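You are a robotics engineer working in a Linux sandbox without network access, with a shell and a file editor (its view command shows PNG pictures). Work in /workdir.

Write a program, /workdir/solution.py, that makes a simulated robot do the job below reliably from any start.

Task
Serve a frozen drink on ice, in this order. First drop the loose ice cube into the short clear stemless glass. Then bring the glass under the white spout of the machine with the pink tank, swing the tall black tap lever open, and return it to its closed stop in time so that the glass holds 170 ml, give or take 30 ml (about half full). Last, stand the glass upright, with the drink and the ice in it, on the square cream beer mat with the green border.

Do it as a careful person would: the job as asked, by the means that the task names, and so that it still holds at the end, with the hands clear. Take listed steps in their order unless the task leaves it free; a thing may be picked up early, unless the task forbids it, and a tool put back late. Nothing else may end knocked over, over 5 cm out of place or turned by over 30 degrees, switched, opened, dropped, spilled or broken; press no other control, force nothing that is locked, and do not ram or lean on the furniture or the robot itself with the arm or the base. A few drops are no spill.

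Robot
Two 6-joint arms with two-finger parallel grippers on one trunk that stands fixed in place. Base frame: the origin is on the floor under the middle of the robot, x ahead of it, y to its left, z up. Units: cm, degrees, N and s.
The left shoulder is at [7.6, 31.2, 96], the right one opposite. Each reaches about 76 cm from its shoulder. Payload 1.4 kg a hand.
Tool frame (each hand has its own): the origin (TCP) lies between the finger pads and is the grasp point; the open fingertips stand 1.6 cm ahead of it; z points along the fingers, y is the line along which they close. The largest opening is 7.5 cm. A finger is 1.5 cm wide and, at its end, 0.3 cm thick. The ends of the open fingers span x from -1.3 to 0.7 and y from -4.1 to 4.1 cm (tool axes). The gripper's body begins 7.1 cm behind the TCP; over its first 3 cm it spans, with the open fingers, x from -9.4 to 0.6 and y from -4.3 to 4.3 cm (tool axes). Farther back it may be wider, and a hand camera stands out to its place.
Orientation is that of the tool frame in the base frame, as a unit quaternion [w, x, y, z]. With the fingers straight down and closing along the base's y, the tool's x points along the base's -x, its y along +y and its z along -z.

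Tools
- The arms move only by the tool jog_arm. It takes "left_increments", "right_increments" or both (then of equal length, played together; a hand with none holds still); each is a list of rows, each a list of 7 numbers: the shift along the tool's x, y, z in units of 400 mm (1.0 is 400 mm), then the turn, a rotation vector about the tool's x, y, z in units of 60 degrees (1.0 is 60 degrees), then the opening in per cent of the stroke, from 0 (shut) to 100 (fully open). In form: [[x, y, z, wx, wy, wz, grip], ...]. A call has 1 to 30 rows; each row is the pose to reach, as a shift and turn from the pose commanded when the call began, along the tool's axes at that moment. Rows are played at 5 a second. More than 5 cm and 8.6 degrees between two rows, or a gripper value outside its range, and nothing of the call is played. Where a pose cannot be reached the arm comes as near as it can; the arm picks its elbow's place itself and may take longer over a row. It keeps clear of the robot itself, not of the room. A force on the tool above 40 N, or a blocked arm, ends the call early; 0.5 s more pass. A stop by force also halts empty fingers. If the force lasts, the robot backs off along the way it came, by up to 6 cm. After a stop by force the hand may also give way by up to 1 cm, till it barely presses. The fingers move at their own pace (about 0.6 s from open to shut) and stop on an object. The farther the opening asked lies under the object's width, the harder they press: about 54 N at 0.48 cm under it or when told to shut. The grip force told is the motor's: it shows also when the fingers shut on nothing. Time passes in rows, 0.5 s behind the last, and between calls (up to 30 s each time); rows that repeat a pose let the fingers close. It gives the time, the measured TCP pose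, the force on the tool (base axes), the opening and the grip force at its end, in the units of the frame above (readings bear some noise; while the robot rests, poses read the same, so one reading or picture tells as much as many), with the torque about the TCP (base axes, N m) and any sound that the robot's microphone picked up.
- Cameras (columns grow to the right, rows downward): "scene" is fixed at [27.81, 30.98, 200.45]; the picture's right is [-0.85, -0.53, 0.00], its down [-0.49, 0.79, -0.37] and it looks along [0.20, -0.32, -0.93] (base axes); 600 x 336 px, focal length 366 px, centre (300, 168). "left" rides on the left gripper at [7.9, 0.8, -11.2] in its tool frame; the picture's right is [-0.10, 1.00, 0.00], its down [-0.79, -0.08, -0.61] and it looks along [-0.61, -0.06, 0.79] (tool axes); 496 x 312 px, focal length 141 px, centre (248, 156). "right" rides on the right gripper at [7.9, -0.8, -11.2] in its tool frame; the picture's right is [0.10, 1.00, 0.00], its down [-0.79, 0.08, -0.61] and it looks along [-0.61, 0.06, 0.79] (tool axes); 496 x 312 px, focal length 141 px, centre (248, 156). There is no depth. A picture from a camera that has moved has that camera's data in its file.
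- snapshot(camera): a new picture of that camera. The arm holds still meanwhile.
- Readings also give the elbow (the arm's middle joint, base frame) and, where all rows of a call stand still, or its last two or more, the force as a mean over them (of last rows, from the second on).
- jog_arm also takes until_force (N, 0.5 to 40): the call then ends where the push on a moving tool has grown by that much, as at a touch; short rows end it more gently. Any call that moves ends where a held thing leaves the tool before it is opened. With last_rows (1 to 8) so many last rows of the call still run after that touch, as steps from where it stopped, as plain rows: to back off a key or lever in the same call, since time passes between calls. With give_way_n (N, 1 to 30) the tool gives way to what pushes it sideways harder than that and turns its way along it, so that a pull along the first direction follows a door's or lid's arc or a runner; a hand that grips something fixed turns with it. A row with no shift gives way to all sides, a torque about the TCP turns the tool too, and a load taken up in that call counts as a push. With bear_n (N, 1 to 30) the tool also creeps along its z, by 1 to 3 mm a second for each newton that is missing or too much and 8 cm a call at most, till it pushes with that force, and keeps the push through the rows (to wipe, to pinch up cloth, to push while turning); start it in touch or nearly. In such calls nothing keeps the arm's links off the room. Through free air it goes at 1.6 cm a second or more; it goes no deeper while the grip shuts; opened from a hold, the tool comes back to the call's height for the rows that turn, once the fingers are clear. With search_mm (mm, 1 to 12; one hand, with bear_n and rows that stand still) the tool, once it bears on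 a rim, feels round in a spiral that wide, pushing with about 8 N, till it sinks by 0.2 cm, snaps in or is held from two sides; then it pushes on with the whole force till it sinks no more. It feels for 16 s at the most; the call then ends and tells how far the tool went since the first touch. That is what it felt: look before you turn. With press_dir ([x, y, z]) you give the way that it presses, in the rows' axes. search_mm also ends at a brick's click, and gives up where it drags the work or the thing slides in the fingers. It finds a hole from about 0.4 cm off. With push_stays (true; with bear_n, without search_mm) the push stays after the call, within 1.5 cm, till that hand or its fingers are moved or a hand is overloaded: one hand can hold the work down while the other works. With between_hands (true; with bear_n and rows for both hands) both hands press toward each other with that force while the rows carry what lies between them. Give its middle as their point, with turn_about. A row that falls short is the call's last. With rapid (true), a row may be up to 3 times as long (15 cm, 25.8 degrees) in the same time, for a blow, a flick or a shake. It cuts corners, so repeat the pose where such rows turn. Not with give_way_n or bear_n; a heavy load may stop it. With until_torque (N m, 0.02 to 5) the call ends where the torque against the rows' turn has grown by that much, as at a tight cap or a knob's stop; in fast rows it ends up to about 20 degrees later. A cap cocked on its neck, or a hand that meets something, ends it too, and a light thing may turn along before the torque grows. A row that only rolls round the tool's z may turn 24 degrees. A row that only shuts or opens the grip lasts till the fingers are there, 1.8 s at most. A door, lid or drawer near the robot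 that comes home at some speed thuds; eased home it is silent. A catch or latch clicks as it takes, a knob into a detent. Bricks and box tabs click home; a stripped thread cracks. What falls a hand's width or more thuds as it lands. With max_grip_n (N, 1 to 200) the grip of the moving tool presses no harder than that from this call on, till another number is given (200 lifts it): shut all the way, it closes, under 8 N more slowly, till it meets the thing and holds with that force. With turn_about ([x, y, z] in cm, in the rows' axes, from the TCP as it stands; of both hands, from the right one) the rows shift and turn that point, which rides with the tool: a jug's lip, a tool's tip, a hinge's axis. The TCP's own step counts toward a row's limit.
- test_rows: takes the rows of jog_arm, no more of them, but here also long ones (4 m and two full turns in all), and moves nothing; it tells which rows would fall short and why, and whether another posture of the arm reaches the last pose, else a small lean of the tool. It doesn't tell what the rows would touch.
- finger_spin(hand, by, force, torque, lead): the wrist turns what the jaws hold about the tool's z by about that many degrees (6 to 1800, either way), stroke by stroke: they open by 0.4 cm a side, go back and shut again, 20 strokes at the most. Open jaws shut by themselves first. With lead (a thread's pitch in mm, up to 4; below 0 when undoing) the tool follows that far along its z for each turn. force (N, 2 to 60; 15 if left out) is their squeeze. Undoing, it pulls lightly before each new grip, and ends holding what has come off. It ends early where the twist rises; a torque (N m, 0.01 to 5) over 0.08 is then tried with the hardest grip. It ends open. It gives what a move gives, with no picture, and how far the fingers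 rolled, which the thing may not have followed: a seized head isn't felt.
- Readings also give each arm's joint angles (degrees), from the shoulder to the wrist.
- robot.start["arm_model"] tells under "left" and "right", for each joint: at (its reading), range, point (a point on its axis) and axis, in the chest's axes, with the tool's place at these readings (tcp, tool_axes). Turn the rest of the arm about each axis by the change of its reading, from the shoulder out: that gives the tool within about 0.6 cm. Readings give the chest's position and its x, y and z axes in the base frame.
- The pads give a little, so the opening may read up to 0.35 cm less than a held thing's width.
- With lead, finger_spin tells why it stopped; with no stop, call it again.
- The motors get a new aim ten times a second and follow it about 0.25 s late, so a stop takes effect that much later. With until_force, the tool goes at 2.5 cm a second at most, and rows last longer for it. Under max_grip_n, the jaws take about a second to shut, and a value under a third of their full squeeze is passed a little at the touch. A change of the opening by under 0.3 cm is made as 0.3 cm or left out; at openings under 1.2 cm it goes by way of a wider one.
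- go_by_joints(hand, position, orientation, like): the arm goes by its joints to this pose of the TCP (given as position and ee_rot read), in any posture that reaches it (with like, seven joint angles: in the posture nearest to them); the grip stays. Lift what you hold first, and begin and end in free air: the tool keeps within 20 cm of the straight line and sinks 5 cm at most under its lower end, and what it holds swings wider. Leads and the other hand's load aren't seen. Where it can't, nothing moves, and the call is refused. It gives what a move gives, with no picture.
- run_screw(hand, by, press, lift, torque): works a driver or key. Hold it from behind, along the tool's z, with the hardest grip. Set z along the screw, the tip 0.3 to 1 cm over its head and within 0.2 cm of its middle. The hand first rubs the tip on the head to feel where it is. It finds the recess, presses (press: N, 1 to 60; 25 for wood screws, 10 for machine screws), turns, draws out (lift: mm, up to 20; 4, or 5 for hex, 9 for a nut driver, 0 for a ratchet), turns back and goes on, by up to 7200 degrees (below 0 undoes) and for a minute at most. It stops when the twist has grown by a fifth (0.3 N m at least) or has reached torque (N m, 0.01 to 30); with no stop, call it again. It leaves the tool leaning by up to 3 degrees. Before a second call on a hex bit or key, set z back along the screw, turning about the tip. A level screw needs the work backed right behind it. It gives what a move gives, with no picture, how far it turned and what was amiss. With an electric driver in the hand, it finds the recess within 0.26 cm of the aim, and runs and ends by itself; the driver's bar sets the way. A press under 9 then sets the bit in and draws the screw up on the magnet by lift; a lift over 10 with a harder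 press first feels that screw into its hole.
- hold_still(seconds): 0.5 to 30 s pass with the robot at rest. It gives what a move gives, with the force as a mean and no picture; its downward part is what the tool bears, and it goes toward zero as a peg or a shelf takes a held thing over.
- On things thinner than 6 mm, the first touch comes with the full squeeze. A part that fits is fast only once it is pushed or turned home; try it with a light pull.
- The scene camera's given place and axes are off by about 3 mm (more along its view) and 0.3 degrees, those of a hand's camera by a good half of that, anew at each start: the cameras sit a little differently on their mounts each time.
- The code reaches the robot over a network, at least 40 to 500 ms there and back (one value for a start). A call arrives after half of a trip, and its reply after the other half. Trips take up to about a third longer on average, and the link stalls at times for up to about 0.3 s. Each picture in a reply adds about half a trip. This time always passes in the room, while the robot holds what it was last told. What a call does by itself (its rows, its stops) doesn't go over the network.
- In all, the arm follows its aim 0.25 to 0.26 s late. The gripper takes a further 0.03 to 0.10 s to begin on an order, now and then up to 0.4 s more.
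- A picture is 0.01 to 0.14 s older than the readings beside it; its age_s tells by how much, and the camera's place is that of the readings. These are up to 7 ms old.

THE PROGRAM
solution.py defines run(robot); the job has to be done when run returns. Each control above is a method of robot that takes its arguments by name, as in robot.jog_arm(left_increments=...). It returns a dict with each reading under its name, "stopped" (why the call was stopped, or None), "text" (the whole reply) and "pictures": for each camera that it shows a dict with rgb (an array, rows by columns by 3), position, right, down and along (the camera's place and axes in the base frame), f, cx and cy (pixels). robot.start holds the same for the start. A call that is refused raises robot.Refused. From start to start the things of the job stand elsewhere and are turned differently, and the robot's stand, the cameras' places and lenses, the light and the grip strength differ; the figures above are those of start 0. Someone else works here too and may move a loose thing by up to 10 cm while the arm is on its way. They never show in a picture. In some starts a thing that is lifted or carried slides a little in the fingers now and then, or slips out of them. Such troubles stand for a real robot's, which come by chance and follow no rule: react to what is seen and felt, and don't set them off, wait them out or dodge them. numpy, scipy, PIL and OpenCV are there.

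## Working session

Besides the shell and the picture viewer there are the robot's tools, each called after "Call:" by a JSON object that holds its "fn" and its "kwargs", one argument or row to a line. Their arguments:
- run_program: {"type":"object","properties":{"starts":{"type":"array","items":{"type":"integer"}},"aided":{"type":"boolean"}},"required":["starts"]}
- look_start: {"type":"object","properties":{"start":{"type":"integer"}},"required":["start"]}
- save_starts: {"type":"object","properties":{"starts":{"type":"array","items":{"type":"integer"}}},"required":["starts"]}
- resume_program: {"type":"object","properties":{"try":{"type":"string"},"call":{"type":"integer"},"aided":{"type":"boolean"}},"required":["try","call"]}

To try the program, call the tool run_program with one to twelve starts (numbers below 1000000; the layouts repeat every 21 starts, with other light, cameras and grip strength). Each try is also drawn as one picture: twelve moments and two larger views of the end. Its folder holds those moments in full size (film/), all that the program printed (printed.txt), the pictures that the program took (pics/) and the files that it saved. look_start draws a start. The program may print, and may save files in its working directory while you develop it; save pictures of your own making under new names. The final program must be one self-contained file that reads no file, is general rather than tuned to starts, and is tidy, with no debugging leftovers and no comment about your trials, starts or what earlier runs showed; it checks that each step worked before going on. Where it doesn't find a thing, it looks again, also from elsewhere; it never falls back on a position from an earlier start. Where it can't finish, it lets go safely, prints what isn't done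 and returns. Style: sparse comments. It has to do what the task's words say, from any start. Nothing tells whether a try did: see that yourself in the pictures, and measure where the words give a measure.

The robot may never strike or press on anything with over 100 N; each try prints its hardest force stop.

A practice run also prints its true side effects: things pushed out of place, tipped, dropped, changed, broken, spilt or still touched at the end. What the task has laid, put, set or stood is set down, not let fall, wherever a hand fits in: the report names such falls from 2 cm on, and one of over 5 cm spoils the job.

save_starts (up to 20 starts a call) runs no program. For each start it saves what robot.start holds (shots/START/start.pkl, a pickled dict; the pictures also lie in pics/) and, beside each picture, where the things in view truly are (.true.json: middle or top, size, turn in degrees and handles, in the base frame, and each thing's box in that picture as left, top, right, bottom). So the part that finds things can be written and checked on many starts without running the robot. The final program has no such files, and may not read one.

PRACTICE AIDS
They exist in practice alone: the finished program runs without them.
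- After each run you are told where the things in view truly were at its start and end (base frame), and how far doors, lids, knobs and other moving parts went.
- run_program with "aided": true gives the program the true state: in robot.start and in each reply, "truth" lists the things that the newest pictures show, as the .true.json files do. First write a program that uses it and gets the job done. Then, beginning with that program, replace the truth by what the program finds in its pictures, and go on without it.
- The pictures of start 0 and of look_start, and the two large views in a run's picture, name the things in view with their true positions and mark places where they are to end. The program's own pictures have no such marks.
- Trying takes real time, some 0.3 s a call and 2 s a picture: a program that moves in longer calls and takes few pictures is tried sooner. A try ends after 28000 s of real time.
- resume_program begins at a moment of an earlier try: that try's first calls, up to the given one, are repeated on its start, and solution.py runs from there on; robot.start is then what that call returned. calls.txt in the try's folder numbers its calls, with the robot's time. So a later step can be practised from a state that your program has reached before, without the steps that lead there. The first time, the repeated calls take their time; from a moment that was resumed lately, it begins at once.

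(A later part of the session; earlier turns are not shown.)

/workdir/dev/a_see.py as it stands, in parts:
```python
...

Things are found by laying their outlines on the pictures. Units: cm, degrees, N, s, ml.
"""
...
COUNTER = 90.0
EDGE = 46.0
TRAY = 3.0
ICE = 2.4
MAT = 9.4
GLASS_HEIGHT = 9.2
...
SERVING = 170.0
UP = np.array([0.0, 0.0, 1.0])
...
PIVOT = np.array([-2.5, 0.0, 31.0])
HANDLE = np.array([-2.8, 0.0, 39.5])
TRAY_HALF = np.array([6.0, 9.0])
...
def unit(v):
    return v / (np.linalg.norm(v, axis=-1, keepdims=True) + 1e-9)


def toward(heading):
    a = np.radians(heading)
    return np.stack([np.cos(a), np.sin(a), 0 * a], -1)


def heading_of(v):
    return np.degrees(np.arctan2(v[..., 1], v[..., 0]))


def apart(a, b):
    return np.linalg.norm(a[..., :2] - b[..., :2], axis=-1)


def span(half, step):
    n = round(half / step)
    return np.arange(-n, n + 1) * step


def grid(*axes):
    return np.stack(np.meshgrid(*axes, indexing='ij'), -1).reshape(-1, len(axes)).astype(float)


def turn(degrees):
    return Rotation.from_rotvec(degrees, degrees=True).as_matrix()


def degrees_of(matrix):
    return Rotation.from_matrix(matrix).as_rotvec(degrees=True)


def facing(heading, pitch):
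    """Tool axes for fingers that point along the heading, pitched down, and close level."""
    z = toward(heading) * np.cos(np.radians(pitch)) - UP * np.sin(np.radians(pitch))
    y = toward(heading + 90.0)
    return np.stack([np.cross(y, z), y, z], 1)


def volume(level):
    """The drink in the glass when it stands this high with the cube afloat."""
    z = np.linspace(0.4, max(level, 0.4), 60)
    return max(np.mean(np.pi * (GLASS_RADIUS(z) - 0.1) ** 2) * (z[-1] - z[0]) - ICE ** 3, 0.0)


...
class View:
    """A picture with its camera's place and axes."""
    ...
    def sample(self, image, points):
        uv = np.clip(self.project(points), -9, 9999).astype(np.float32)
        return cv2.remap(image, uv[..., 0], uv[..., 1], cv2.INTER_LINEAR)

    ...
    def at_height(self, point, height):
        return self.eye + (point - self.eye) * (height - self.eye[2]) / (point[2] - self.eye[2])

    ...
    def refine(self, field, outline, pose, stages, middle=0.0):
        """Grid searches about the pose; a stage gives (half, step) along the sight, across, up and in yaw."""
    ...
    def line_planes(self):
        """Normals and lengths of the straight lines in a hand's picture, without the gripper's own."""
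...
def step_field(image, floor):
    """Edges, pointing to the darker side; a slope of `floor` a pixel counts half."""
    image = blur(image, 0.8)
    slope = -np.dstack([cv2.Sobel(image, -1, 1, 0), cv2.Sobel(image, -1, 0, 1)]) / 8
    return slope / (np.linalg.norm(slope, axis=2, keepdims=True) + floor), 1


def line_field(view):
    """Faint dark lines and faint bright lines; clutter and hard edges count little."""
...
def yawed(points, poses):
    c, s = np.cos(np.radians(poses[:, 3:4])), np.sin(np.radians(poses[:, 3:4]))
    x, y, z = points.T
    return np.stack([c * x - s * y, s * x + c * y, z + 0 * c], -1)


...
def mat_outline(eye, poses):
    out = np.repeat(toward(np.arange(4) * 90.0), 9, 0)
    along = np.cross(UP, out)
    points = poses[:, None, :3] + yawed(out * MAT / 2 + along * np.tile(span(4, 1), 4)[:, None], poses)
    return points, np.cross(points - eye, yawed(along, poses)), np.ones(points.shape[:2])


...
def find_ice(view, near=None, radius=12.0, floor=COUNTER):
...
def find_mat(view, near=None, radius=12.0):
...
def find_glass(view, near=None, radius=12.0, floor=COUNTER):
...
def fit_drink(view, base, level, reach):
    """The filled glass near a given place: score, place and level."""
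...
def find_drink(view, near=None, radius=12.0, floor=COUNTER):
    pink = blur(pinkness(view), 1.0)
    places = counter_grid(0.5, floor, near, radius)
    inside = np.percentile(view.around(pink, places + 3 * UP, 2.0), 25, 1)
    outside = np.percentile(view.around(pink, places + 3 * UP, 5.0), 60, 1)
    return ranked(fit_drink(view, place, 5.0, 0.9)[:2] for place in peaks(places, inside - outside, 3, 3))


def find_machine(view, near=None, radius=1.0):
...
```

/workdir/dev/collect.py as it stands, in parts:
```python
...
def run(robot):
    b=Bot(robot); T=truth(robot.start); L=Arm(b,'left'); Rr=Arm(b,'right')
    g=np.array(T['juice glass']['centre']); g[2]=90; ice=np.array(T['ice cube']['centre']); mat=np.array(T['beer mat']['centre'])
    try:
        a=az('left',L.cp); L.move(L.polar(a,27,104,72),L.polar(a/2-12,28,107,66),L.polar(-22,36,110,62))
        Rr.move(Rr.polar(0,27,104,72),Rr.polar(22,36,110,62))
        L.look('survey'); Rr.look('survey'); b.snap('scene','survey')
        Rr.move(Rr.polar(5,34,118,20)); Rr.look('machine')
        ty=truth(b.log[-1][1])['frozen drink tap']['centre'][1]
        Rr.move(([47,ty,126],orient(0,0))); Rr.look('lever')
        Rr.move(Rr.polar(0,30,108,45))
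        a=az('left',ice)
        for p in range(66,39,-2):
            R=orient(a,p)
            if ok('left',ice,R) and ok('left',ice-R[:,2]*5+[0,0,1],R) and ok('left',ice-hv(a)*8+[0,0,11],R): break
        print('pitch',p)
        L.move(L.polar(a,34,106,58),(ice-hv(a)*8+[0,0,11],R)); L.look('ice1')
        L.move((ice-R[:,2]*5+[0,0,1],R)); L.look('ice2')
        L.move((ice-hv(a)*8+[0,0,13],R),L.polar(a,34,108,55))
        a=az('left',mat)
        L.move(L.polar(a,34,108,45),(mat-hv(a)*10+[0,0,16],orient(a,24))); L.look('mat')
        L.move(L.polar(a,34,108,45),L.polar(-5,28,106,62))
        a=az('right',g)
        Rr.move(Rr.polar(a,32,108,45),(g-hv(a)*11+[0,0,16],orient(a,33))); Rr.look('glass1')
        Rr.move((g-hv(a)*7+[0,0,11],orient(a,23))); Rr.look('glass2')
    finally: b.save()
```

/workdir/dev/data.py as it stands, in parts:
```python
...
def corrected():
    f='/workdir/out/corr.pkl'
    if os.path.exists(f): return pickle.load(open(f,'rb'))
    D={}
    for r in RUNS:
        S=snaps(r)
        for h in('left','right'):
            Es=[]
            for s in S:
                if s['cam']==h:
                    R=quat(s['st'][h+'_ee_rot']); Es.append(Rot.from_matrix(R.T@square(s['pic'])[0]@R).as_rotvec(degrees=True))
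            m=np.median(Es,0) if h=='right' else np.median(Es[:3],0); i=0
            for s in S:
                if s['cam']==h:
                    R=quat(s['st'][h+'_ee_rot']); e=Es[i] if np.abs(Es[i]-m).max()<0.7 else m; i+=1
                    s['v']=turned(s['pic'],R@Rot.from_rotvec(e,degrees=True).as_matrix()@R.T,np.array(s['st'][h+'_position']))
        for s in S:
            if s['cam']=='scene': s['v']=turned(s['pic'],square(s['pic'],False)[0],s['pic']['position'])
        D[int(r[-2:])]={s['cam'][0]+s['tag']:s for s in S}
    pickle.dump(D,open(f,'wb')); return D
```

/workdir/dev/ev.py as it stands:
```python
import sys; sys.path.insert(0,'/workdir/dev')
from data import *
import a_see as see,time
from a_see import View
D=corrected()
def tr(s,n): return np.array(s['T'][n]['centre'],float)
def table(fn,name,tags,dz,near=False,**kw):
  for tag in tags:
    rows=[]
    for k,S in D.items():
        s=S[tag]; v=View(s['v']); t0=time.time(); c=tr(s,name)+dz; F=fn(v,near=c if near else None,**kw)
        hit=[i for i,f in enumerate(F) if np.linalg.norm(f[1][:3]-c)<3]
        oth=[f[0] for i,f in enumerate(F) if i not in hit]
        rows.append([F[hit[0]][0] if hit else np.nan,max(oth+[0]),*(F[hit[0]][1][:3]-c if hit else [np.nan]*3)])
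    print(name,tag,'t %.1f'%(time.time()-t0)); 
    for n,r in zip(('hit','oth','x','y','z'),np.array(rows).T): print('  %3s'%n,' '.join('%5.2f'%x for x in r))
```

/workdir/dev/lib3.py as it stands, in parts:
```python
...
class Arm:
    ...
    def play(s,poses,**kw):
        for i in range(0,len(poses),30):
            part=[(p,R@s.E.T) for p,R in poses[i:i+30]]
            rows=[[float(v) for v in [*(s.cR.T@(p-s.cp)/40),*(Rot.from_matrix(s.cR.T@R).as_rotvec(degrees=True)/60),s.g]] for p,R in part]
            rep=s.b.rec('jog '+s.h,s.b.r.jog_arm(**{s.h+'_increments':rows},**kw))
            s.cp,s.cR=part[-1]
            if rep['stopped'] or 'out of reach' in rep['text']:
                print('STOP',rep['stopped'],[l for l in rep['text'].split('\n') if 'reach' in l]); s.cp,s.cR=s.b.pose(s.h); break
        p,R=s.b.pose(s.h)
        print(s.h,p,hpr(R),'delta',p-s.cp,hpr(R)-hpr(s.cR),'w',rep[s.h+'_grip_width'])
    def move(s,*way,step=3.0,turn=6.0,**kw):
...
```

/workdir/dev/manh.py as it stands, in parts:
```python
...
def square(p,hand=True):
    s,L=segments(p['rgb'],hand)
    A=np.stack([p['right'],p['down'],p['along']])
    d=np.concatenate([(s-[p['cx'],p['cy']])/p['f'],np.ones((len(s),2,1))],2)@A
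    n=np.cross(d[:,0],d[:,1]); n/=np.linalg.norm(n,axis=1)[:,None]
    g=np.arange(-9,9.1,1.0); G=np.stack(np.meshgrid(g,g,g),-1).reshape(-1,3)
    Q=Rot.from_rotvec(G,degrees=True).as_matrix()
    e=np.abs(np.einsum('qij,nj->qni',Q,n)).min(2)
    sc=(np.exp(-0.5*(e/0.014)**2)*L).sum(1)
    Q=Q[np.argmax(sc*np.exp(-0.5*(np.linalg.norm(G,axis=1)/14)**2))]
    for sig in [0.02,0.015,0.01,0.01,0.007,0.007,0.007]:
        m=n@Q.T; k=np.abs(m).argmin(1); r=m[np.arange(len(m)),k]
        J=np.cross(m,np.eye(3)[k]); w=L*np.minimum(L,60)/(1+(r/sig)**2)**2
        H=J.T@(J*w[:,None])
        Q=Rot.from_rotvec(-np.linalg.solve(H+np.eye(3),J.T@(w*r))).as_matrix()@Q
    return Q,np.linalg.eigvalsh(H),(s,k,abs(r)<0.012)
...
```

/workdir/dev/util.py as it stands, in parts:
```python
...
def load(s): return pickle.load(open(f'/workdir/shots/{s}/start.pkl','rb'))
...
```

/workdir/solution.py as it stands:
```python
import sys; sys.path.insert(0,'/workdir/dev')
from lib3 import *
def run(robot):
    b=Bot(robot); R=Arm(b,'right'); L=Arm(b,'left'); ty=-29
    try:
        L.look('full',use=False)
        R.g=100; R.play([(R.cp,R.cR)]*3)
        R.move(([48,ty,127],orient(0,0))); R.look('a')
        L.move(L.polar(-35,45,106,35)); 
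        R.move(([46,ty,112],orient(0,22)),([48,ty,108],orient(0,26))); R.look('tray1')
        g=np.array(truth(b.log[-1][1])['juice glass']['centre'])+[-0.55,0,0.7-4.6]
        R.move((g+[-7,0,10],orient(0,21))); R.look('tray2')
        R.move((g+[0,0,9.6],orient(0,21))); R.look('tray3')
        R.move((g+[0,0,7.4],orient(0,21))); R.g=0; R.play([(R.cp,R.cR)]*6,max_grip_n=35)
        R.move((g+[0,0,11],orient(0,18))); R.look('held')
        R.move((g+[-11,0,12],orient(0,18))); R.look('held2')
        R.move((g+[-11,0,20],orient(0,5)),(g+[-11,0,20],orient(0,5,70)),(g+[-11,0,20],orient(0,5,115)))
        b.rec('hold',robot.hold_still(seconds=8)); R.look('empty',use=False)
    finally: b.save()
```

```bash
cd /workdir/dev; python3 - <<'E'
s=open('a_see.py').read()
s=s.replace('''    points = poses[:, None, :3] + yawed(out * MAT / 2 + along * np.tile(span(4, 1), 4)[:, None], poses)
''','''    glare = 0.002 * np.linalg.norm(poses[0, :3] - eye)
    points = poses[:, None, :3] + yawed(out * (MAT / 2 + glare) + along * np.tile(span(4, 1), 4)[:, None], poses)
''')
open('a_see.py','w').write(s)
E
cat > t.py <<'E'
from ev import *
table(see.find_machine,'frozen drink tap',('lsurvey','lmat','lice1'),np.array([2.8,0,-36.5]),near=True,radius=2)
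table(see.find_mat,'beer mat',('lsurvey',),np.array([0,0,.05]))
table(see.find_glass,'juice glass',('lice1','lmat'),np.array([0,0,-4.6]),near=True,radius=3)
E
python3 t.py | grep -v oth
```

```text
frozen drink tap lsurvey t 0.2
  hit  0.28  0.29  0.31  0.27  0.27  0.28  0.26  0.23   nan  0.23  0.18  0.21
    x  0.40 -0.25  1.37 -1.45 -0.46  0.06 -0.91  1.98   nan -0.50 -0.74 -1.52
    y  1.65  1.92 -1.52  2.34  1.83  1.92  2.69 -1.69   nan  1.60  1.28  2.11
    z -0.45  0.26  0.20 -0.18 -0.45 -0.50 -0.48 -0.65   nan  1.90 -1.48 -0.50
frozen drink tap lmat t 0.2
  hit  0.45  0.40  0.47  0.44  0.40   nan  0.45  0.44  0.48  0.50  0.38  0.43
    x  0.90 -1.33 -0.36 -1.05  1.64   nan  1.06  0.76  1.22  0.65 -0.69  0.59
    y  0.18  2.52  2.55  0.99  0.33   nan  0.44  1.66 -0.87  0.47  0.55  0.24
    z -1.59  0.86 -0.71  0.93 -0.48   nan -0.06 -1.95  0.53 -0.91  1.65  0.49
frozen drink tap lice1 t 0.2
  hit  0.46  0.39  0.34   nan  0.32  0.09  0.20  0.43  0.38  0.04  0.34  0.40
    x  0.38 -0.59  1.00   nan  1.41  0.27  1.12  0.65  0.79  0.13  0.89  0.46
    y  1.07  1.50 -0.79   nan -1.12  2.26 -0.82  0.66 -0.13  1.83 -1.64  0.17
    z -0.67  0.46 -0.10   nan -0.71 -0.75  0.13 -1.03  0.06 -2.24  0.98  0.00
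beer mat lsurvey t 0.6
  hit  0.83  0.80  0.81  0.78  0.80  0.78  0.79  0.77  0.77  0.82  0.79  0.79
    x -0.21 -0.30 -0.11 -0.64 -0.28  0.10 -0.51  0.35 -0.35 -0.09 -0.71 -0.44
    y  0.74  0.27  0.63  0.03  0.09  0.51  0.25  0.50 -0.11  0.20 -0.69 -0.03
    z -0.15  0.83  0.19  0.88 -0.15 -0.42  0.16 -1.03  0.58 -0.44  1.29  0.49
juice glass lice1 t 0.2
  hit  0.34  0.42  0.49  0.38  0.72  0.52  0.37  0.38  0.26  0.33  0.42  0.27
    x  0.38  0.08  1.45 -0.04  0.49  0.29  0.39  0.71  1.14  0.32  0.10  1.38
    y  0.23 -0.02 -0.66 -0.03 -0.13  0.09 -0.33 -0.02 -0.94 -0.27 -0.57 -1.28
    z -0.53  0.47 -1.21  0.33 -0.60 -0.84 -0.32 -1.03 -0.51 -0.30  0.69 -0.79
juice glass lmat t 0.2
  hit  0.55  0.45  0.61  0.41  0.35  0.08  0.43  0.43  0.63  0.60  0.20  0.50
    x -0.20 -0.06 -0.02 -0.19  0.62  1.68  0.33 -0.28  0.05  0.48  0.32 -1.06
    y  1.90 -0.10  1.54 -0.40 -0.05  1.57 -0.02  2.36  0.03 -0.05 -1.60  1.56
    z -0.68  1.04 -0.12  0.98 -0.75 -1.05 -0.52 -0.38  0.13 -0.87 -0.04  0.99
```

```bash
cd /workdir/dev; cat > b_act.py <<'E'


# The arms

OPEN = 7.5
HAND = np.array([  # balls about the fingers, the body and the camera: tool x, y, z and radius
    *[[x, side * y, z, r] for side in (-1, 1) for x, y, z, r in ((-0.3, 2.4, 0.6, 1.0), (-1.2, 2.3, -2.5, 1.7),
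                                                                (-2.0, 2.4, -6.0, 2.6))],
    [-4.4, 0, -10, 6.0], [7.9, 0.8, -11.2, 3.0], [3, 0, -13, 3.0]])
TWISTS = grid(*[span(8, 1)] * 3)


class Setback(Exception):
    """A step went wrong, and may be tried again."""


class Arm:
    """Takes and gives true poses: the motors' readings are set right by what the hand's camera sees."""

    def __init__(self, robot, side):
        self.robot, self.side = robot, side
        self.inward = -1 if side == 'left' else 1
        self.foot = np.array([6.0, -30.0 * self.inward, 0.0])
        self.reading = robot.start
        self.sent = self.read()
        self.twist = np.eye(3)
        self.votes = np.zeros(len(TWISTS))
        self.rise, self.rise_weight = 0.0, 0.0
        self.trim = np.zeros(6)
        self.opening = OPEN
        self.holding = None
        self.parked = False

    def read(self):
        w, *xyz = self.reading[self.side + '_ee_rot']
        return np.array(self.reading[self.side + '_position'], float), Rotation.from_quat([*xyz, w]).as_matrix()

    def pose(self):
        position, axes = self.read()
        return position + UP * self.rise, axes @ self.twist

    def for_motors(self, position, axes):
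        return position + self.trim[:3] - UP * self.rise, turn(self.trim[3:]) @ axes @ self.twist.T

    def width(self):
        return self.reading[self.side + '_grip_width']

    def bearing(self, place):
        return heading_of(place[:3] - self.foot)

    def reaches(self, position, axes, stretch=50.4):
        """Whether the pose leaves the elbow bent, for a straight arm shakes, and the wrist within its range."""
        axes = axes @ self.twist.T
        wrist = position - UP * (96 + self.rise) - self.foot - 16.65 * axes[:, 2] - 4.4 * axes[:, 0]
        out = toward(heading_of(wrist))
        pointing = unit(np.array([axes[:, 2] @ out, axes[2, 2]]))
        r, z = np.array([wrist @ out - 2, wrist[2]]) - 7.4 * pointing
        if not 13 < np.hypot(r, z) < stretch:
            return False
        bend = np.arccos((r * r + z * z - 26.4 ** 2 - 25.22 ** 2) / (2 * 26.4 * 25.22))
        forearm = np.arctan2(r, z) - np.arctan2(25.22 * np.sin(bend), 26.4 + 25.22 * np.cos(bend)) + bend
        return abs(np.degrees(np.arctan2(*pointing) - forearm) - 13.76) < 84

    def pointing_at(self, place, back, up, steepest, flattest=None):
        """A pose short of the place and over it, as steep as the arm can; None if it can't."""
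        heading = self.bearing(place)
        position = place[:3] - back * toward(heading) + UP * up
        for pitch in range(steepest, (flattest or steepest) - 1, -1):
            if self.reaches(position, facing(heading, pitch)):
                return position, facing(heading, pitch)
        return None

    def post(self, inward, distance, height, pitch):
        heading = self.inward * inward
        return self.foot + toward(heading) * distance + UP * height, facing(heading, pitch)

    def play(self, poses, **options):
        origin, axes = self.sent
        rows = [[*(p - origin) @ axes / 40, *degrees_of(axes.T @ r) / 60, self.opening / OPEN * 100] for p, r in poses]
        self.reading = self.robot.jog_arm(**{self.side + '_increments': np.array(rows).tolist()}, **options)
        self.sent, self.parked = poses[-1], False
        if self.reading['stopped'] or 'out of reach' in self.reading['text']:
            self.sent, self.trim = self.read(), np.zeros(6)
            raise Setback(f"the {self.side} arm stopped: {self.reading['stopped'] or 'out of reach'}")

    def glide(self, pose, pace=3.0):
        if pose is None:
            raise Setback(f'the {self.side} arm cannot reach')
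        (start, axes), (end, end_axes) = self.sent, self.for_motors(*pose)
        swing = degrees_of(axes.T @ end_axes)
        count = min(int(1.5 * max(np.linalg.norm(end - start), np.linalg.norm(swing) / 2) / pace) + 2, 30)
        t = np.arange(1, count + 1) / count
        self.play([(start + (end - start) * u, axes @ turn(swing * u)) for u in t * t * (3 - 2 * t)])

    def travel(self, pose):
        self.trim = np.zeros(6)
        self.glide(pose)

    def reach(self, pose, tolerance=0.25, pace=2.0):
        """Goes there, and makes up for sag and friction."""
        self.glide(pose, pace)
        limit = np.repeat([5.0, 9.0] if self.holding == 'glass' else [1.6, 3.0], 3)
        for _ in range(4):
            position, axes = self.pose()
            miss = np.r_[pose[0] - position, degrees_of(pose[1] @ axes.T)]
            if np.linalg.norm(miss[:3]) < tolerance and np.linalg.norm(miss[3:]) < 2:
                break
            self.trim = np.clip(self.trim + 0.9 * miss, -limit, limit)
            self.glide(pose, 1.0)

    def grip(self, opening, force=40):
        self.opening = opening
        self.play([self.sent] * 4, max_grip_n=force)
        return self.width()

    def rest(self):
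        for _ in range(5):
            before = self.read()[0]
            self.reading = self.robot.hold_still(seconds=0.5)
            if np.linalg.norm(self.read()[0] - before) < 0.12:
                break

    def unfold(self):
        inward = self.inward * self.bearing(self.read()[0])
        self.travel(self.post(inward, 27, 104, 72))
        self.travel(self.post(inward / 2, 28, 107, 66))
        self.park()

    def park(self):
        if self.parked:
            return
        position, axes = self.pose()
        heading = self.bearing(position)
        if apart(position, self.foot) > 42:
            if position[2] < COUNTER + 13:
                position[2] = COUNTER + 13
                self.travel((position - toward(heading) * (not self.reaches(position, axes)) * 4, axes))
            self.travel(self.post(self.inward * heading, 38, max(position[2], 107), 35))
        self.travel(self.post(-6, 31, 111, 50))
        self.parked = True

    def snap(self):
        view = View(self.robot.snapshot(camera=self.side)['pictures'][self.side])
        return view, *self.read()

    def look(self, calibrate=True):
        if calibrate:
            self.rest()
        view = View(self.robot.snapshot(camera=self.side)['pictures'][self.side])
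        position, axes = self.read()
        if calibrate:
            normals, lengths = view.line_planes()
            self.square_up(normals @ axes, lengths, axes)
        error = axes @ self.twist @ axes.T
        view.eye = position + error @ (view.eye - position) + UP * self.rise
        view.axes = view.axes @ error.T
        return view

    def square_up(self, normals, lengths, axes):
        """Finds the hand's true tilt: most lines in the room run along the base's axes."""
        first = not self.votes.any()
        off = np.abs(np.einsum('qij,nj->qni', axes @ turn(TWISTS), normals)).min(2)
        self.votes += np.exp(-0.5 * (off / 0.014) ** 2) @ lengths
        best = TWISTS[self.votes.argmax()]
        known = not first and np.linalg.norm(best - degrees_of(self.twist)) < 2.5
        prior = self.twist if known else turn(best)
        twist, firmness = prior, 2000 if known else 50
        for blurry in (0.02, 0.015, 0.01, 0.01, 0.007, 0.007, 0.007):
            seen = normals @ twist.T
            along = axes[np.abs(seen @ axes.T).argmin(1)]
            miss, slope = (seen * along).sum(1), np.cross(seen, along)
            weight = lengths * np.minimum(lengths, 60) / (1 + (miss / blurry) ** 2) ** 2
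            pull = slope.T @ (weight * miss) + firmness * np.radians(degrees_of(twist @ prior.T))
            step = np.linalg.solve(slope.T @ (slope * weight[:, None]) + firmness * np.eye(3), pull)
            twist = turn(-np.degrees(step)) @ twist
        self.twist = twist

    def level_by(self, view, seen, height, weight):
        """Sets the arm's height right by a thing whose height is known, and gives the thing's place after that."""
        self.rise_weight = min(self.rise_weight, 2.0) + weight
        shift = (height - seen[2]) * weight / self.rise_weight
        self.rise += shift
        view.eye = view.eye + UP * shift
        return np.r_[seen[:2], seen[2] + shift, seen[3:]]


# The job

GRIP_HEIGHT = 7.6
CARRY_GAP = 1.7
CARRY_PITCH = {'left': 25, 'right': 21}
POSTS = [(20, 39, 115, 45), None, (32, 44, 113, 42), (6, 42, 115, 45)]


def surest(found, least, lead=1.0):
    """The best candidate's pose, if it is good enough and well ahead of those elsewhere."""
    if not found or found[0][0] < least:
        return None
    score, pose = found[0]
    return None if any(apart(p, pose) > 3 and s * lead > score for s, p in found[1:]) else pose


class Job:
    def __init__(self, robot):
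        self.robot = robot
        self.left, self.right = Arm(robot, 'left'), Arm(robot, 'right')
        self.machine = self.glass = self.mat = None
        self.level = 0.0
        self.hang = self.first_width = self.lever = None
        self.setbacks = 0

    def other(self, arm):
        return self.right if arm is self.left else self.left

    def use(self, arm):
        self.other(arm).park()
        return arm

    def tray_gap(self, place):
        return np.linalg.norm(np.maximum(abs(place[..., :2] - self.machine[:2]) - TRAY_HALF, 0), axis=-1)

    def floor(self, place):
        return COUNTER + TRAY * (self.tray_gap(place) == 0)

    def standing(self, place):
        return np.r_[place[:2], self.floor(place)]

    def scene(self):
        return View(self.robot.snapshot(camera='scene')['pictures']['scene'])

    def locate(self, name, find, first):
        """Looks over the counter from one place after another till the thing shows."""
        stands = [(arm, post) for post in POSTS for arm in ((first, self.other(first)) if post else (None,))]
        skip = self.setbacks // 2 % 3
        for arm, post in stands[skip:] + stands[:skip]:
            if arm:
                self.use(arm).park() if apart(arm.pose()[0], arm.foot) > 46 else None
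                arm.travel(arm.post(*post))
            place = find(arm.look() if arm else self.scene())
            if place is not None:
                return place
        raise Setback(f'the {name} is not to be seen')

    def see_glass(self, view, near=None, radius=12.0):
        floor = COUNTER if near is None else self.floor(near)
        if self.level > 2:
            return surest(find_drink(view, near, radius, floor), 0.55)
        return surest(find_glass(view, near, radius, floor), 0.33, 1.2)

    def locate_glass(self):
        def find(view):
            place = None if self.glass is None else self.see_glass(view, self.glass, 4)
            place = self.see_glass(view) if place is None else place
            return None if place is None else view.at_height(place + 4 * UP, self.floor(place) + 4) - 4 * UP
        self.glass = self.locate('glass', find, self.right)

    def locate_mat(self):
        self.mat = self.locate('mat', lambda view: surest(find_mat(view), 0.68), self.left)

    def survey(self):
        for arm in (self.left, self.right):
            if not arm.votes.any():
                arm.unfold()
                arm.look()
        for post in ((5, 34, 118, 20), (15, 30, 118, 24), (-8, 32, 118, 24)):
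            self.use(self.right).travel(self.right.post(*post))
            if self.sight_machine(None):
                break
        else:
            raise Setback('the machine is not to be seen')
        arm = self.use(self.left)
        arm.travel(arm.post(*POSTS[0]))
        view = arm.look()
        mat = surest(find_mat(view), 0.68)
        if mat is not None:
            self.mat = arm.level_by(view, mat, COUNTER + 0.15, 1.0)

    def sight_machine(self, near):
        view = self.right.look()
        machine = surest(find_machine(view, near), 0.5)
        if machine is not None:
            self.machine = self.right.level_by(view, machine, COUNTER, 3.0)
        return machine is not None

    # The glass

    def sight_glass(self, arm):
        """Looks at the glass from a little way off."""
        for _ in range(3):
            expected = self.standing(self.glass)
            on_tray = self.tray_gap(expected) < 3
            arm.travel(arm.pointing_at(expected, 12, 16, 28) if on_tray else arm.pointing_at(expected, 10, 18, 40, 22))
            view = arm.look()
            seen = self.see_glass(view, expected)
            if seen is None:
                self.glass = None
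                raise Setback('the glass is not where it was')
            self.glass = seen
            if apart(seen, expected) < 3:
                self.glass = arm.level_by(view, seen, self.floor(seen), 1.0)
                return view
        raise Setback('the glass keeps moving')

    def hover_pose(self, arm, glass):
        if self.tray_gap(glass) < 3:
            return arm.pointing_at(glass, 4, 10.8, 22)
        return arm.pointing_at(glass, 1.5, 12.3, 37, 26)

    def hover(self, arm):
        """Comes over the glass, and makes sure that it is still there."""
        for _ in range(4):
            pose = self.hover_pose(arm, self.glass)
            arm.travel(pose)
            view = arm.look()
            if self.level > 2:
                score, seen, _ = fit_drink(view, self.glass, self.level, 0.45)
                there = score > 0.55
            else:
                score, seen = view.refine(line_field(view), glass_outline, self.glass,
                                          [[(0.8, 0.1), (0.5, 0.05), (0.5, 0.05)]], 4)
                there = score > 0.1
            if there and apart(seen, self.glass) < 0.9:
                self.glass = 0.3 * self.glass + 0.7 * seen
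                return
            arm.travel((pose[0] + 3 * UP - 5 * toward(arm.bearing(self.glass)), pose[1]))
            self.sight_glass(arm)
        raise Setback('the glass keeps moving')

    def can_carry(self, arm, place):
        heading = arm.bearing(place)
        return arm.reaches(self.standing(place) + UP * (GRIP_HEIGHT + 1), facing(heading, CARRY_PITCH[arm.side]), 49.3)

    def take_glass(self, arm):
        self.use(arm)
        self.sight_glass(arm)
        self.hover(arm)
        for up in (10.2, GRIP_HEIGHT):
            arm.reach(arm.pointing_at(self.glass, 0, up, CARRY_PITCH[arm.side]), 0.2, 1.5)
        self.first_width = arm.grip(0, 38)
        if not 6.5 < self.first_width < 7.4:
            raise Setback('the fingers missed the glass')
        arm.holding = 'glass'
        self.hang = arm.pose()[0][2] - self.floor(self.glass)
        self.glass = self.standing(self.glass)

    def hold_glass(self, arm, place, height, tolerance=0.5):
        """Brings the foot of the glass to this height. The glass tapers, so a slide shows in the opening."""
        slide = max(self.first_width - arm.width() - 0.04, 0) / 0.38
        pose = np.r_[place[:2], height + self.hang + slide], facing(arm.bearing(place), CARRY_PITCH[arm.side])
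        if tolerance:
            arm.reach(pose, tolerance, 1.6)
        else:
            arm.glide(pose, 0.6)
        self.glass = self.standing(place)
        if arm.width() < 5.5:
            raise Setback('the glass slipped out')

    def carry(self, arm, place):
        """Keeps the glass low all the way, and gets on and off the tray at its side."""
        legs = [place]
        if (self.tray_gap(place) == 0) != (self.tray_gap(self.glass) == 0):
            legs.insert(0, self.machine + [-1.5, TRAY_HALF[1] + 7, 0])
        for end in legs:
            way = np.linspace(self.glass[:2], end[:2], 20)
            height = COUNTER + CARRY_GAP + TRAY * (self.tray_gap(way).min() < 5.5)
            self.hold_glass(arm, self.glass, height)
            self.hold_glass(arm, end, height)

    def set_down(self, arm):
        floor = self.floor(self.glass)
        self.hold_glass(arm, self.glass, floor + 0.6, 0.35)
        arm.trim[2:] = 0
        self.hold_glass(arm, self.glass, floor - 0.8, None)
        position, axes = arm.pose()
        arm.trim = np.zeros(6)
        arm.glide((position, axes))
        arm.holding = None
        arm.grip(OPEN)
        arm.glide((position + 3.2 * UP, axes), 1.5)
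        arm.glide((position + 4 * UP - 6 * toward(arm.bearing(position)), axes))

    def free_spot(self, avoid):
        """A bare place that both arms reach."""
        arm = self.use(self.left)
        arm.travel(arm.post(*POSTS[0]))
        view = arm.look()
        edges = np.linalg.norm(step_field(np.log(view.rgb[..., 1] + 20), 0.1)[0], axis=2)
        places = grid(np.arange(EDGE + 6.5, EDGE + 16), np.arange(-12, 14), [COUNTER])
        clutter = view.sample(edges, places[:, None] + grid(span(4, 0.5), span(4, 0.5), [0])).max(1)
        cost = np.maximum(apart(places, self.left.foot), apart(places, self.right.foot)) + 15 * clutter
        cost += 5 * np.maximum(7 - self.tray_gap(places), 0) + 3 * np.maximum(13 - apart(places, avoid), 0)
        return places[cost.argmin()]

    def move_aside(self, arm, avoid):
        spot = self.free_spot(avoid)
        self.take_glass(arm)
        self.carry(arm, spot)
        self.set_down(arm)

    # The ice

    def ice_poses(self, ice):
        """The poses to look, to aim and to grip: square to the cube and clear of the glass, as far as may be."""
        arm, best = self.left, (-np.inf, None)
        for swerve, pitch in grid(span(50, 5), np.arange(34, 61, 2)):
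            heading = arm.bearing(ice) + swerve
            axes = facing(heading, pitch)
            grip = ice[:3] + 0.9 * UP - toward(heading) * (0.55 if pitch > 38 else 1.1)
            places = grip + 11 * UP - 9 * toward(heading), grip - 4 * axes[:, 2] + UP, grip
            if not all(arm.reaches(place, axes, 50.7) for place in places):
                continue
            balls = np.array([*places, (places[0] + places[1]) / 2])[:, None] + HAND[:, :3] @ axes.T
            gap = np.hypot(np.maximum(apart(balls, self.glass) - 3.8, 0),
                           np.maximum(balls[..., 2] - COUNTER - GLASS_HEIGHT, 0)) - HAND[:, 3]
            askew = abs((heading - ice[3] + 45) % 90 - 45)
            merit = 25 * min(gap.min(), 2) - max(askew - 8, 0) - 0.4 * abs(swerve) - 0.7 * abs(pitch - 54)
            if merit > best[0]:
                best = merit, [(place, axes) for place in places]
        if best[1] is None:
            raise Setback('the ice cube is out of reach')
        return best[1]

    def sight_ice(self, near, weight):
        view = self.left.look()
        ice = surest(find_ice(view, near), 0.78)
        if ice is None:
            raise Setback('the ice cube is not where it was')
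        if apart(ice, near) < 3:
            ice = self.left.level_by(view, ice, COUNTER + ICE / 2, weight)
        return np.r_[view.at_height(ice[:3], COUNTER + ICE / 2), ice[3]]

    def locate_ice(self):
        def find(view):
            ice = surest(find_ice(view), 0.8)
            return None if ice is None else np.r_[view.at_height(ice[:3], COUNTER + ICE / 2), ice[3]]
        return self.locate('ice cube', find, self.left)

    def take_ice(self, ice):
        """Gives the cube's place in the tool's axes."""
        arm = self.use(self.left)
        arm.opening = 5.0
        for _ in range(5):
            planned, (far, near, grip) = ice, self.ice_poses(ice)
            arm.travel(far)
            ice = self.sight_ice(ice, 0.7)
            if apart(ice, planned) > 2:
                continue
            before = ice
            arm.reach((near[0] + ice[:3] - planned[:3], near[1]), 0.4)
            ice = self.sight_ice(ice, 1.5)
            if apart(ice, before) < 1:
                break
            arm.travel(far)
        else:
            raise Setback('the ice cube keeps moving')
        arm.reach((grip[0] + ice[:3] - planned[:3], grip[1]), 0.3, 1.2)
        position, axes = arm.pose()
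        if not 1.9 < arm.grip(0, 20) < 3.6:
            raise Setback('the fingers missed the ice cube')
        arm.holding = 'ice'
        self.cube = (ice[:3] - position) @ axes * [1, 0, 1]
        arm.glide((position - 2 * axes[:, 2] + 2 * UP, axes), 1.5)
        lifted = np.r_[max(ice[0] - 4, EDGE + 3), ice[1], COUNTER]
        arm.travel(arm.pointing_at(lifted, 0, 13, 45, 25))
        if arm.width() < 1.9:
            raise Setback('the ice cube slipped out')

    def ice_in_glass(self, view):
        ice = surest(find_ice(view, self.glass, 1.5, self.glass[2] + 0.5), 0.6)
        return ice is not None and apart(view.at_height(ice[:3], self.glass[2] + 1.7), self.glass) < 1.8

    def add_ice(self):
        arm = self.left
        if self.glass is None:
            self.locate_glass()
        ice = None if arm.holding or self.setbacks else self.locate_ice()
        if self.hover_pose(arm, self.glass + toward(arm.bearing(self.glass))) is None:
            self.move_aside(self.right, self.machine if ice is None else ice)
        view = self.sight_glass(self.use(arm))
        if not arm.holding:
            if self.setbacks and self.ice_in_glass(view):
                return
            self.take_ice(self.locate_ice() if ice is None else ice)
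        self.hover(arm)
        axes = arm.pointing_at(self.glass, 1, GLASS_HEIGHT + 2.3, 45, 24)
        if axes is None:
            raise Setback('the glass is out of reach')
        arm.reach((self.glass + UP * (GLASS_HEIGHT + 1.4) - axes[1] @ self.cube, axes[1]), 0.3, 1.2)
        arm.holding = None
        arm.grip(4.2)
        arm.glide((arm.pose()[0] + 2 * UP - toward(arm.bearing(self.glass)), axes[1]))
        arm.opening = OPEN
        if not self.ice_in_glass(self.sight_glass(arm)):
            raise Setback('the ice cube is not in the glass')

    # The tap

    def bring_to_spout(self):
        arm, under = self.right, self.machine - [0.3, 0, 0]
        if self.glass is None:
            self.locate_glass()
        self.take_glass(arm)
        self.carry(arm, under)
        self.set_down(arm)
        self.sight_glass(arm)
        if apart(self.glass, self.machine) > 1.5:
            raise Setback('the glass is not under the spout')

    def swing(self, *angles):
        """Turns the held lever through these angles, one a row."""
        pivot, (position, axes) = self.lever
        self.right.play([(pivot + turn([0, -a, 0]) @ (position - pivot), turn([0, -a, 0]) @ axes) for a in angles])

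    def take_lever(self):
        arm = self.use(self.right)
        arm.travel((self.machine + [-18, 0, 24], facing(0, 24)))
        arm.travel((self.machine + [-17, 0, 30], facing(0, 20)))
        if not self.sight_machine(self.machine):
            raise Setback('the lever is not to be seen')
        arm.travel((self.machine + HANDLE - [6, 0, 0], facing(0, 0)))
        arm.reach((self.machine + HANDLE, facing(0, 0)), 0.3, 1.5)
        if not 2.5 < arm.grip(0, 20) < 3.5:
            raise Setback('the fingers missed the lever')
        arm.holding = 'lever'
        self.lever = arm.sent[0] + PIVOT - HANDLE, arm.sent

    def shut_lever(self, angle, wait=0):
        self.swing(*[angle] * wait, *np.arange(angle - 6, -6, -6), -6, -6, -6, -2)

    def leave_lever(self):
        arm = self.right
        arm.holding = None
        arm.grip(OPEN)
        arm.glide((self.machine + HANDLE - [11, 0, 2], facing(0, 3)))

    def gauge(self, base):
        """The glass's place and the amount in it, as the left hand sees them."""
        score, seen, level = fit_drink(self.left.look(calibrate=False), base, max(self.level, 3), 0.6)
        if score < 0.45:
            return base, 0.0
        self.level = level
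        return seen, volume(level)

    def pour(self, base, amount):
        """Opens wide, throttles, watches the level, and shuts when its rise says that it is time."""
        angle, wait = 5 if amount < 40 else 11, 0
        times, amounts = [], []
        try:
            self.swing(*([6, 13, 20, 27, *[33] * 8, 26, 19, 12, 5] if amount < 40 else [5, 11]))
            begun = self.right.reading['clock']
            while True:
                now = self.robot.hold_still(seconds=0.5)['clock']
                base, amount = self.gauge(base)
                if amount < 15 or now > begun + 60:
                    raise Setback('no drink shows in the glass')
                times, amounts = [*times[-5:], now], [*amounts[-5:], amount]
                if len(times) < 2:
                    if amount > SERVING - 20:
                        break
                    continue
                rate, period = np.polyfit(times, amounts, 1)[0], times[-1] - times[-2]
                remains = (SERVING - amount) / max(rate, 1) - 0.6 * period - 0.25
                if remains < 1.3 * period:
                    wait = int(max(remains, 0) * 5)
                    break
                if rate < 2.5 and times[-1] - times[0] > 2.5 and angle < 20:
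                    angle, times, amounts = angle + 3, [], []
                    self.swing(angle)
        finally:
            self.shut_lever(angle, wait)
        return base

    def fill(self):
        self.take_lever()
        watcher, base = self.left, self.standing(self.machine)
        back = max(17, apart(base, watcher.foot) - 65)
        watcher.travel(watcher.pointing_at(base, back + 14, 14, 35))
        watcher.travel(watcher.pointing_at(base, back, 10, 28, 22))
        watcher.look()
        base, amount = self.gauge(base)
        for _ in range(3):
            if amount > SERVING - 14:
                break
            base = self.pour(base, amount)
            watcher.rest()
            base, amount = self.gauge(base)
        self.leave_lever()
        self.robot.hold_still(seconds=3)
        base, later = self.gauge(base)
        if later > amount + 4:
            raise Setback('the tap still runs')
        if later < SERVING - 25:
            raise Setback('the glass is not full enough')
        self.amount = later

    # The mat

    def sight_mat(self, arm):
        for look in (arm.look, self.other(arm).look, self.scene):
            mat = surest(find_mat(look(), self.mat), 0.55)
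            if mat is not None:
                return mat
        raise Setback('the mat is not where it was')

    def serve(self):
        if self.glass is None:
            self.locate_glass()
        self.locate_mat()
        able = [arm for arm in (self.right, self.left) if self.can_carry(arm, self.glass)]
        if not able:
            raise Setback('the glass is out of reach')
        if not any(self.can_carry(arm, self.mat) for arm in able):
            self.move_aside(able[0], self.mat)
            able = [self.other(able[0])]
        arm = min(able, key=lambda arm: apart(self.mat, arm.foot))
        self.take_glass(arm)
        for _ in range(3):
            aim = self.mat
            self.carry(arm, aim[:3] - 3.5 * toward(arm.bearing(aim)))
            self.mat = self.sight_mat(arm)
            if not self.can_carry(arm, self.mat):
                raise Setback('the mat is out of reach')
            if apart(self.mat, aim) < 2.5:
                break
        self.carry(arm, self.mat[:3])
        self.set_down(arm)
        mat = surest(find_mat(self.sight_glass(arm), self.mat), 0.5)
        if mat is None or apart(mat, self.glass) > 2.2:
            raise Setback('the glass is not on the mat')

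    def make_safe(self):
        """Shuts the tap, stands the glass down and draws the hands back."""
        for arm in (self.right, self.left):
            if arm.holding == 'lever':
                arm.reach((self.machine + HANDLE + [0.8, 0, 0], facing(0, 4)))
                self.leave_lever()
            elif arm.holding == 'glass' and arm.width() > 5.5:
                self.glass = self.standing(arm.pose()[0])
                self.set_down(arm)
            elif not (arm.holding == 'ice' and arm.width() > 1.9) and arm.opening < OPEN:
                arm.holding = None
                arm.grip(OPEN)
        for arm in sorted((self.left, self.right), key=lambda arm: arm.pose()[0][2]):
            arm.park()

    def attempt(self, step):
        self.setbacks = 0
        while self.setbacks < 5:
            try:
                if self.setbacks:
                    self.make_safe()
                step()
                return True
            except (Setback, self.robot.Refused) as trouble:
                print(f'Setback: {trouble}')
                self.setbacks += 1
        return False


def run(robot):
    job = Job(robot)
    steps = [('find the machine', job.survey), ('drop the ice cube into the glass', job.add_ice),
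             ('bring the glass under the spout', job.bring_to_spout), ('fill the glass', job.fill),
             ('stand the glass on the mat', job.serve)]
    while steps and job.attempt(steps[0][1]):
        steps.pop(0)
    job.attempt(job.make_safe)
    print('Not done: ' + ', '.join(name for name, _ in steps) if steps else f'Served about {job.amount:.0f} ml on ice.')
E
cat > c_trace.py <<'E'


# ---- development trace ----
import pickle as _pk, inspect as _in, time as _tm, traceback as _tb
np.set_printoptions(precision=2, suppress=True, linewidth=200)
_T = {}; _V = []; _out = []
def _log(*a): _out.append(' '.join(str(x) for x in a))
def _who():
    return '<'.join(f.function for f in _in.stack(0)[2:] if f.function not in ('w', 'run', 'attempt', '_run0', '<lambda>', 'glide', '<module>', '<genexpr>'))[:60]
def _hpr(R):
    z = R[:, 2]; y = R[:, 1]; h = np.degrees(np.arctan2(-y[0], y[1]))
    return np.array([h, np.degrees(np.arctan2(-z[2], z @ toward(h))), np.degrees(np.arcsin(y[2]))]).round(1)
class _Robot:
    def __init__(s, r): s.r = r; s.start = r.start; s.Refused = r.Refused; s.n = 0; s.note(r.start)
    def note(s, rep):
        t = rep.get('truth')
        if t:
            for x in (t['things'] if isinstance(t, dict) else t):
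                if x['name'] in ('ice cube', 'juice glass', 'beer mat', 'frozen drink tap'):
                    k = x['name'].split()[-1]; v = (x['centre'], x.get('tilt'), x.get('now'))
                    if _T.get(k) != v: _T[k] = v; _log('      TRUE', k, *v)
    def __getattr__(s, name):
        def w(**kw):
            s.n += 1; rep = getattr(s.r, name)(**kw); s.note(rep)
            if rep.get('stopped'): _log('      STOPPED', rep['text'][:400])
            if name == 'snapshot': _log('   #%d snap' % s.n, kw['camera'])
            snd = [l for l in rep.get('text', '').split('\n') if 'sound' in l.lower() or 'heard' in l.lower()]
            if snd: _log('      SOUND', snd)
            return rep
        return w
def _wrap_arm():
    play, look, reach = Arm.play, Arm.look, Arm.reach
    def w(s, poses, **k):
        try: return play(s, poses, **k)
        finally:
            p, R = s.pose(); r = s.reading
            _log('#%d t%.0f' % (s.robot.n, r['clock']), s.side[0], p.round(1), _hpr(R), 'trim', s.trim[:3].round(1), 'w', s.width(), 'F', r[s.side + '_contact_force'], _who())
    Arm.play = w
    def w(s, *a, **k):
        v = look(s, *a, **k); _log('      look', s.side[0], 'twist', degrees_of(s.twist).round(1), 'rise %.2f' % s.rise, _who())
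        _V.append(dict(n=s.robot.n, side=s.side, who=_who(), T=dict(_T), pose=s.pose(), width=s.width(), pic=dict(rgb=v.rgb.astype(np.uint8), position=v.eye.copy(), right=v.axes[0], down=v.axes[1], along=v.axes[2], f=v.f, cx=v.centre[0] + .5, cy=v.centre[1] + .5)))
        return v
    Arm.look = w
_wrap_arm()
def _wrap(name):
    f = globals()[name]
    def w(*a, **k):
        t = _tm.process_time(); r = f(*a, **k)
        _log('     ', name, ' | '.join('%.2f %s' % (s, p) for s, p in r[:2]), '(%.1fs)' % (_tm.process_time() - t)); return r
    globals()[name] = w
for _n in ('find_ice', 'find_mat', 'find_glass', 'find_drink', 'find_machine'): _wrap(_n)
def _wrap2():
    g, rf = Job.gauge, View.refine
    def w(s, base):
        r = g(s, base); _log('      gauge', r[0], '%.0f ml' % r[1], 'level %.2f' % s.level); return r
    Job.gauge = w
    def w(s, *a, **k):
        r = rf(s, *a, **k); c = [f.function for f in _in.stack(0)[1:3]]
        if c[0] == 'hover' or c[1] == 'hover': _log('      refine %.2f' % r[0], r[1])
        return r
    View.refine = w
_wrap2()
_run0 = run
_print0 = print
def print(*a): _log('PRINT', *a); _print0(*a)
def run(robot):
    try: _run0(_Robot(robot))
    finally:
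        open('trace.txt', 'w').write('\n'.join(_out) + '\n'); _pk.dump(_V, open('views.pkl', 'wb'))
E
cat > mk.sh <<'E'
#!/bin/sh
cd /workdir/dev
if [ "$1" = final ]; then cat a_see.py b_act.py > ../solution.py; else cat a_see.py b_act.py c_trace.py > ../solution.py; fi
cd ..; python3 -c "import solution" && wc -l solution.py
E
chmod +x mk.sh; ./mk.sh; cd ..; python3 - <<'E'
from solution import *
import pickle
class R: start=pickle.load(open('shots/0/start.pkl','rb'))
a=Arm(R,'left')
for p in [q for q in POSTS if q]+[(-6,31,111,50),(0,38,107,35),(5,34,118,20),(0,38,127,35)]: print(p,a.reaches(*a.post(*p)))
for r in (40,50,60,65,68,70):
    g=a.foot+[r,0,90]; print(r,[None if q is None else round(float(np.degrees(-np.arcsin(q[1][2,2])))) for q in (a.pointing_at(g,10,18,40,22),a.pointing_at(g,1.5,12.3,37,26),a.pointing_at(g,1,11.5,45,24),a.pointing_at(g,0,7.6,21),a.pointing_at(g,4,13,45,25))])
E
```

```text
1097 solution.py
(20, 39, 115, 45) True
(32, 44, 113, 42) True
(6, 42, 115, 45) True
(-6, 31, 111, 50) True
(0, 38, 107, 35) True
(5, 34, 118, 20) True
(0, 38, 127, 35) False
40 [40, 37, 45, 21, 45]
50 [40, 37, 45, 21, 45]
60 [40, 37, 45, 21, 45]
65 [40, 35, 35, 21, 39]
68 [39, 28, 28, 21, 33]
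70 [35, None, None, 21, 28]
```

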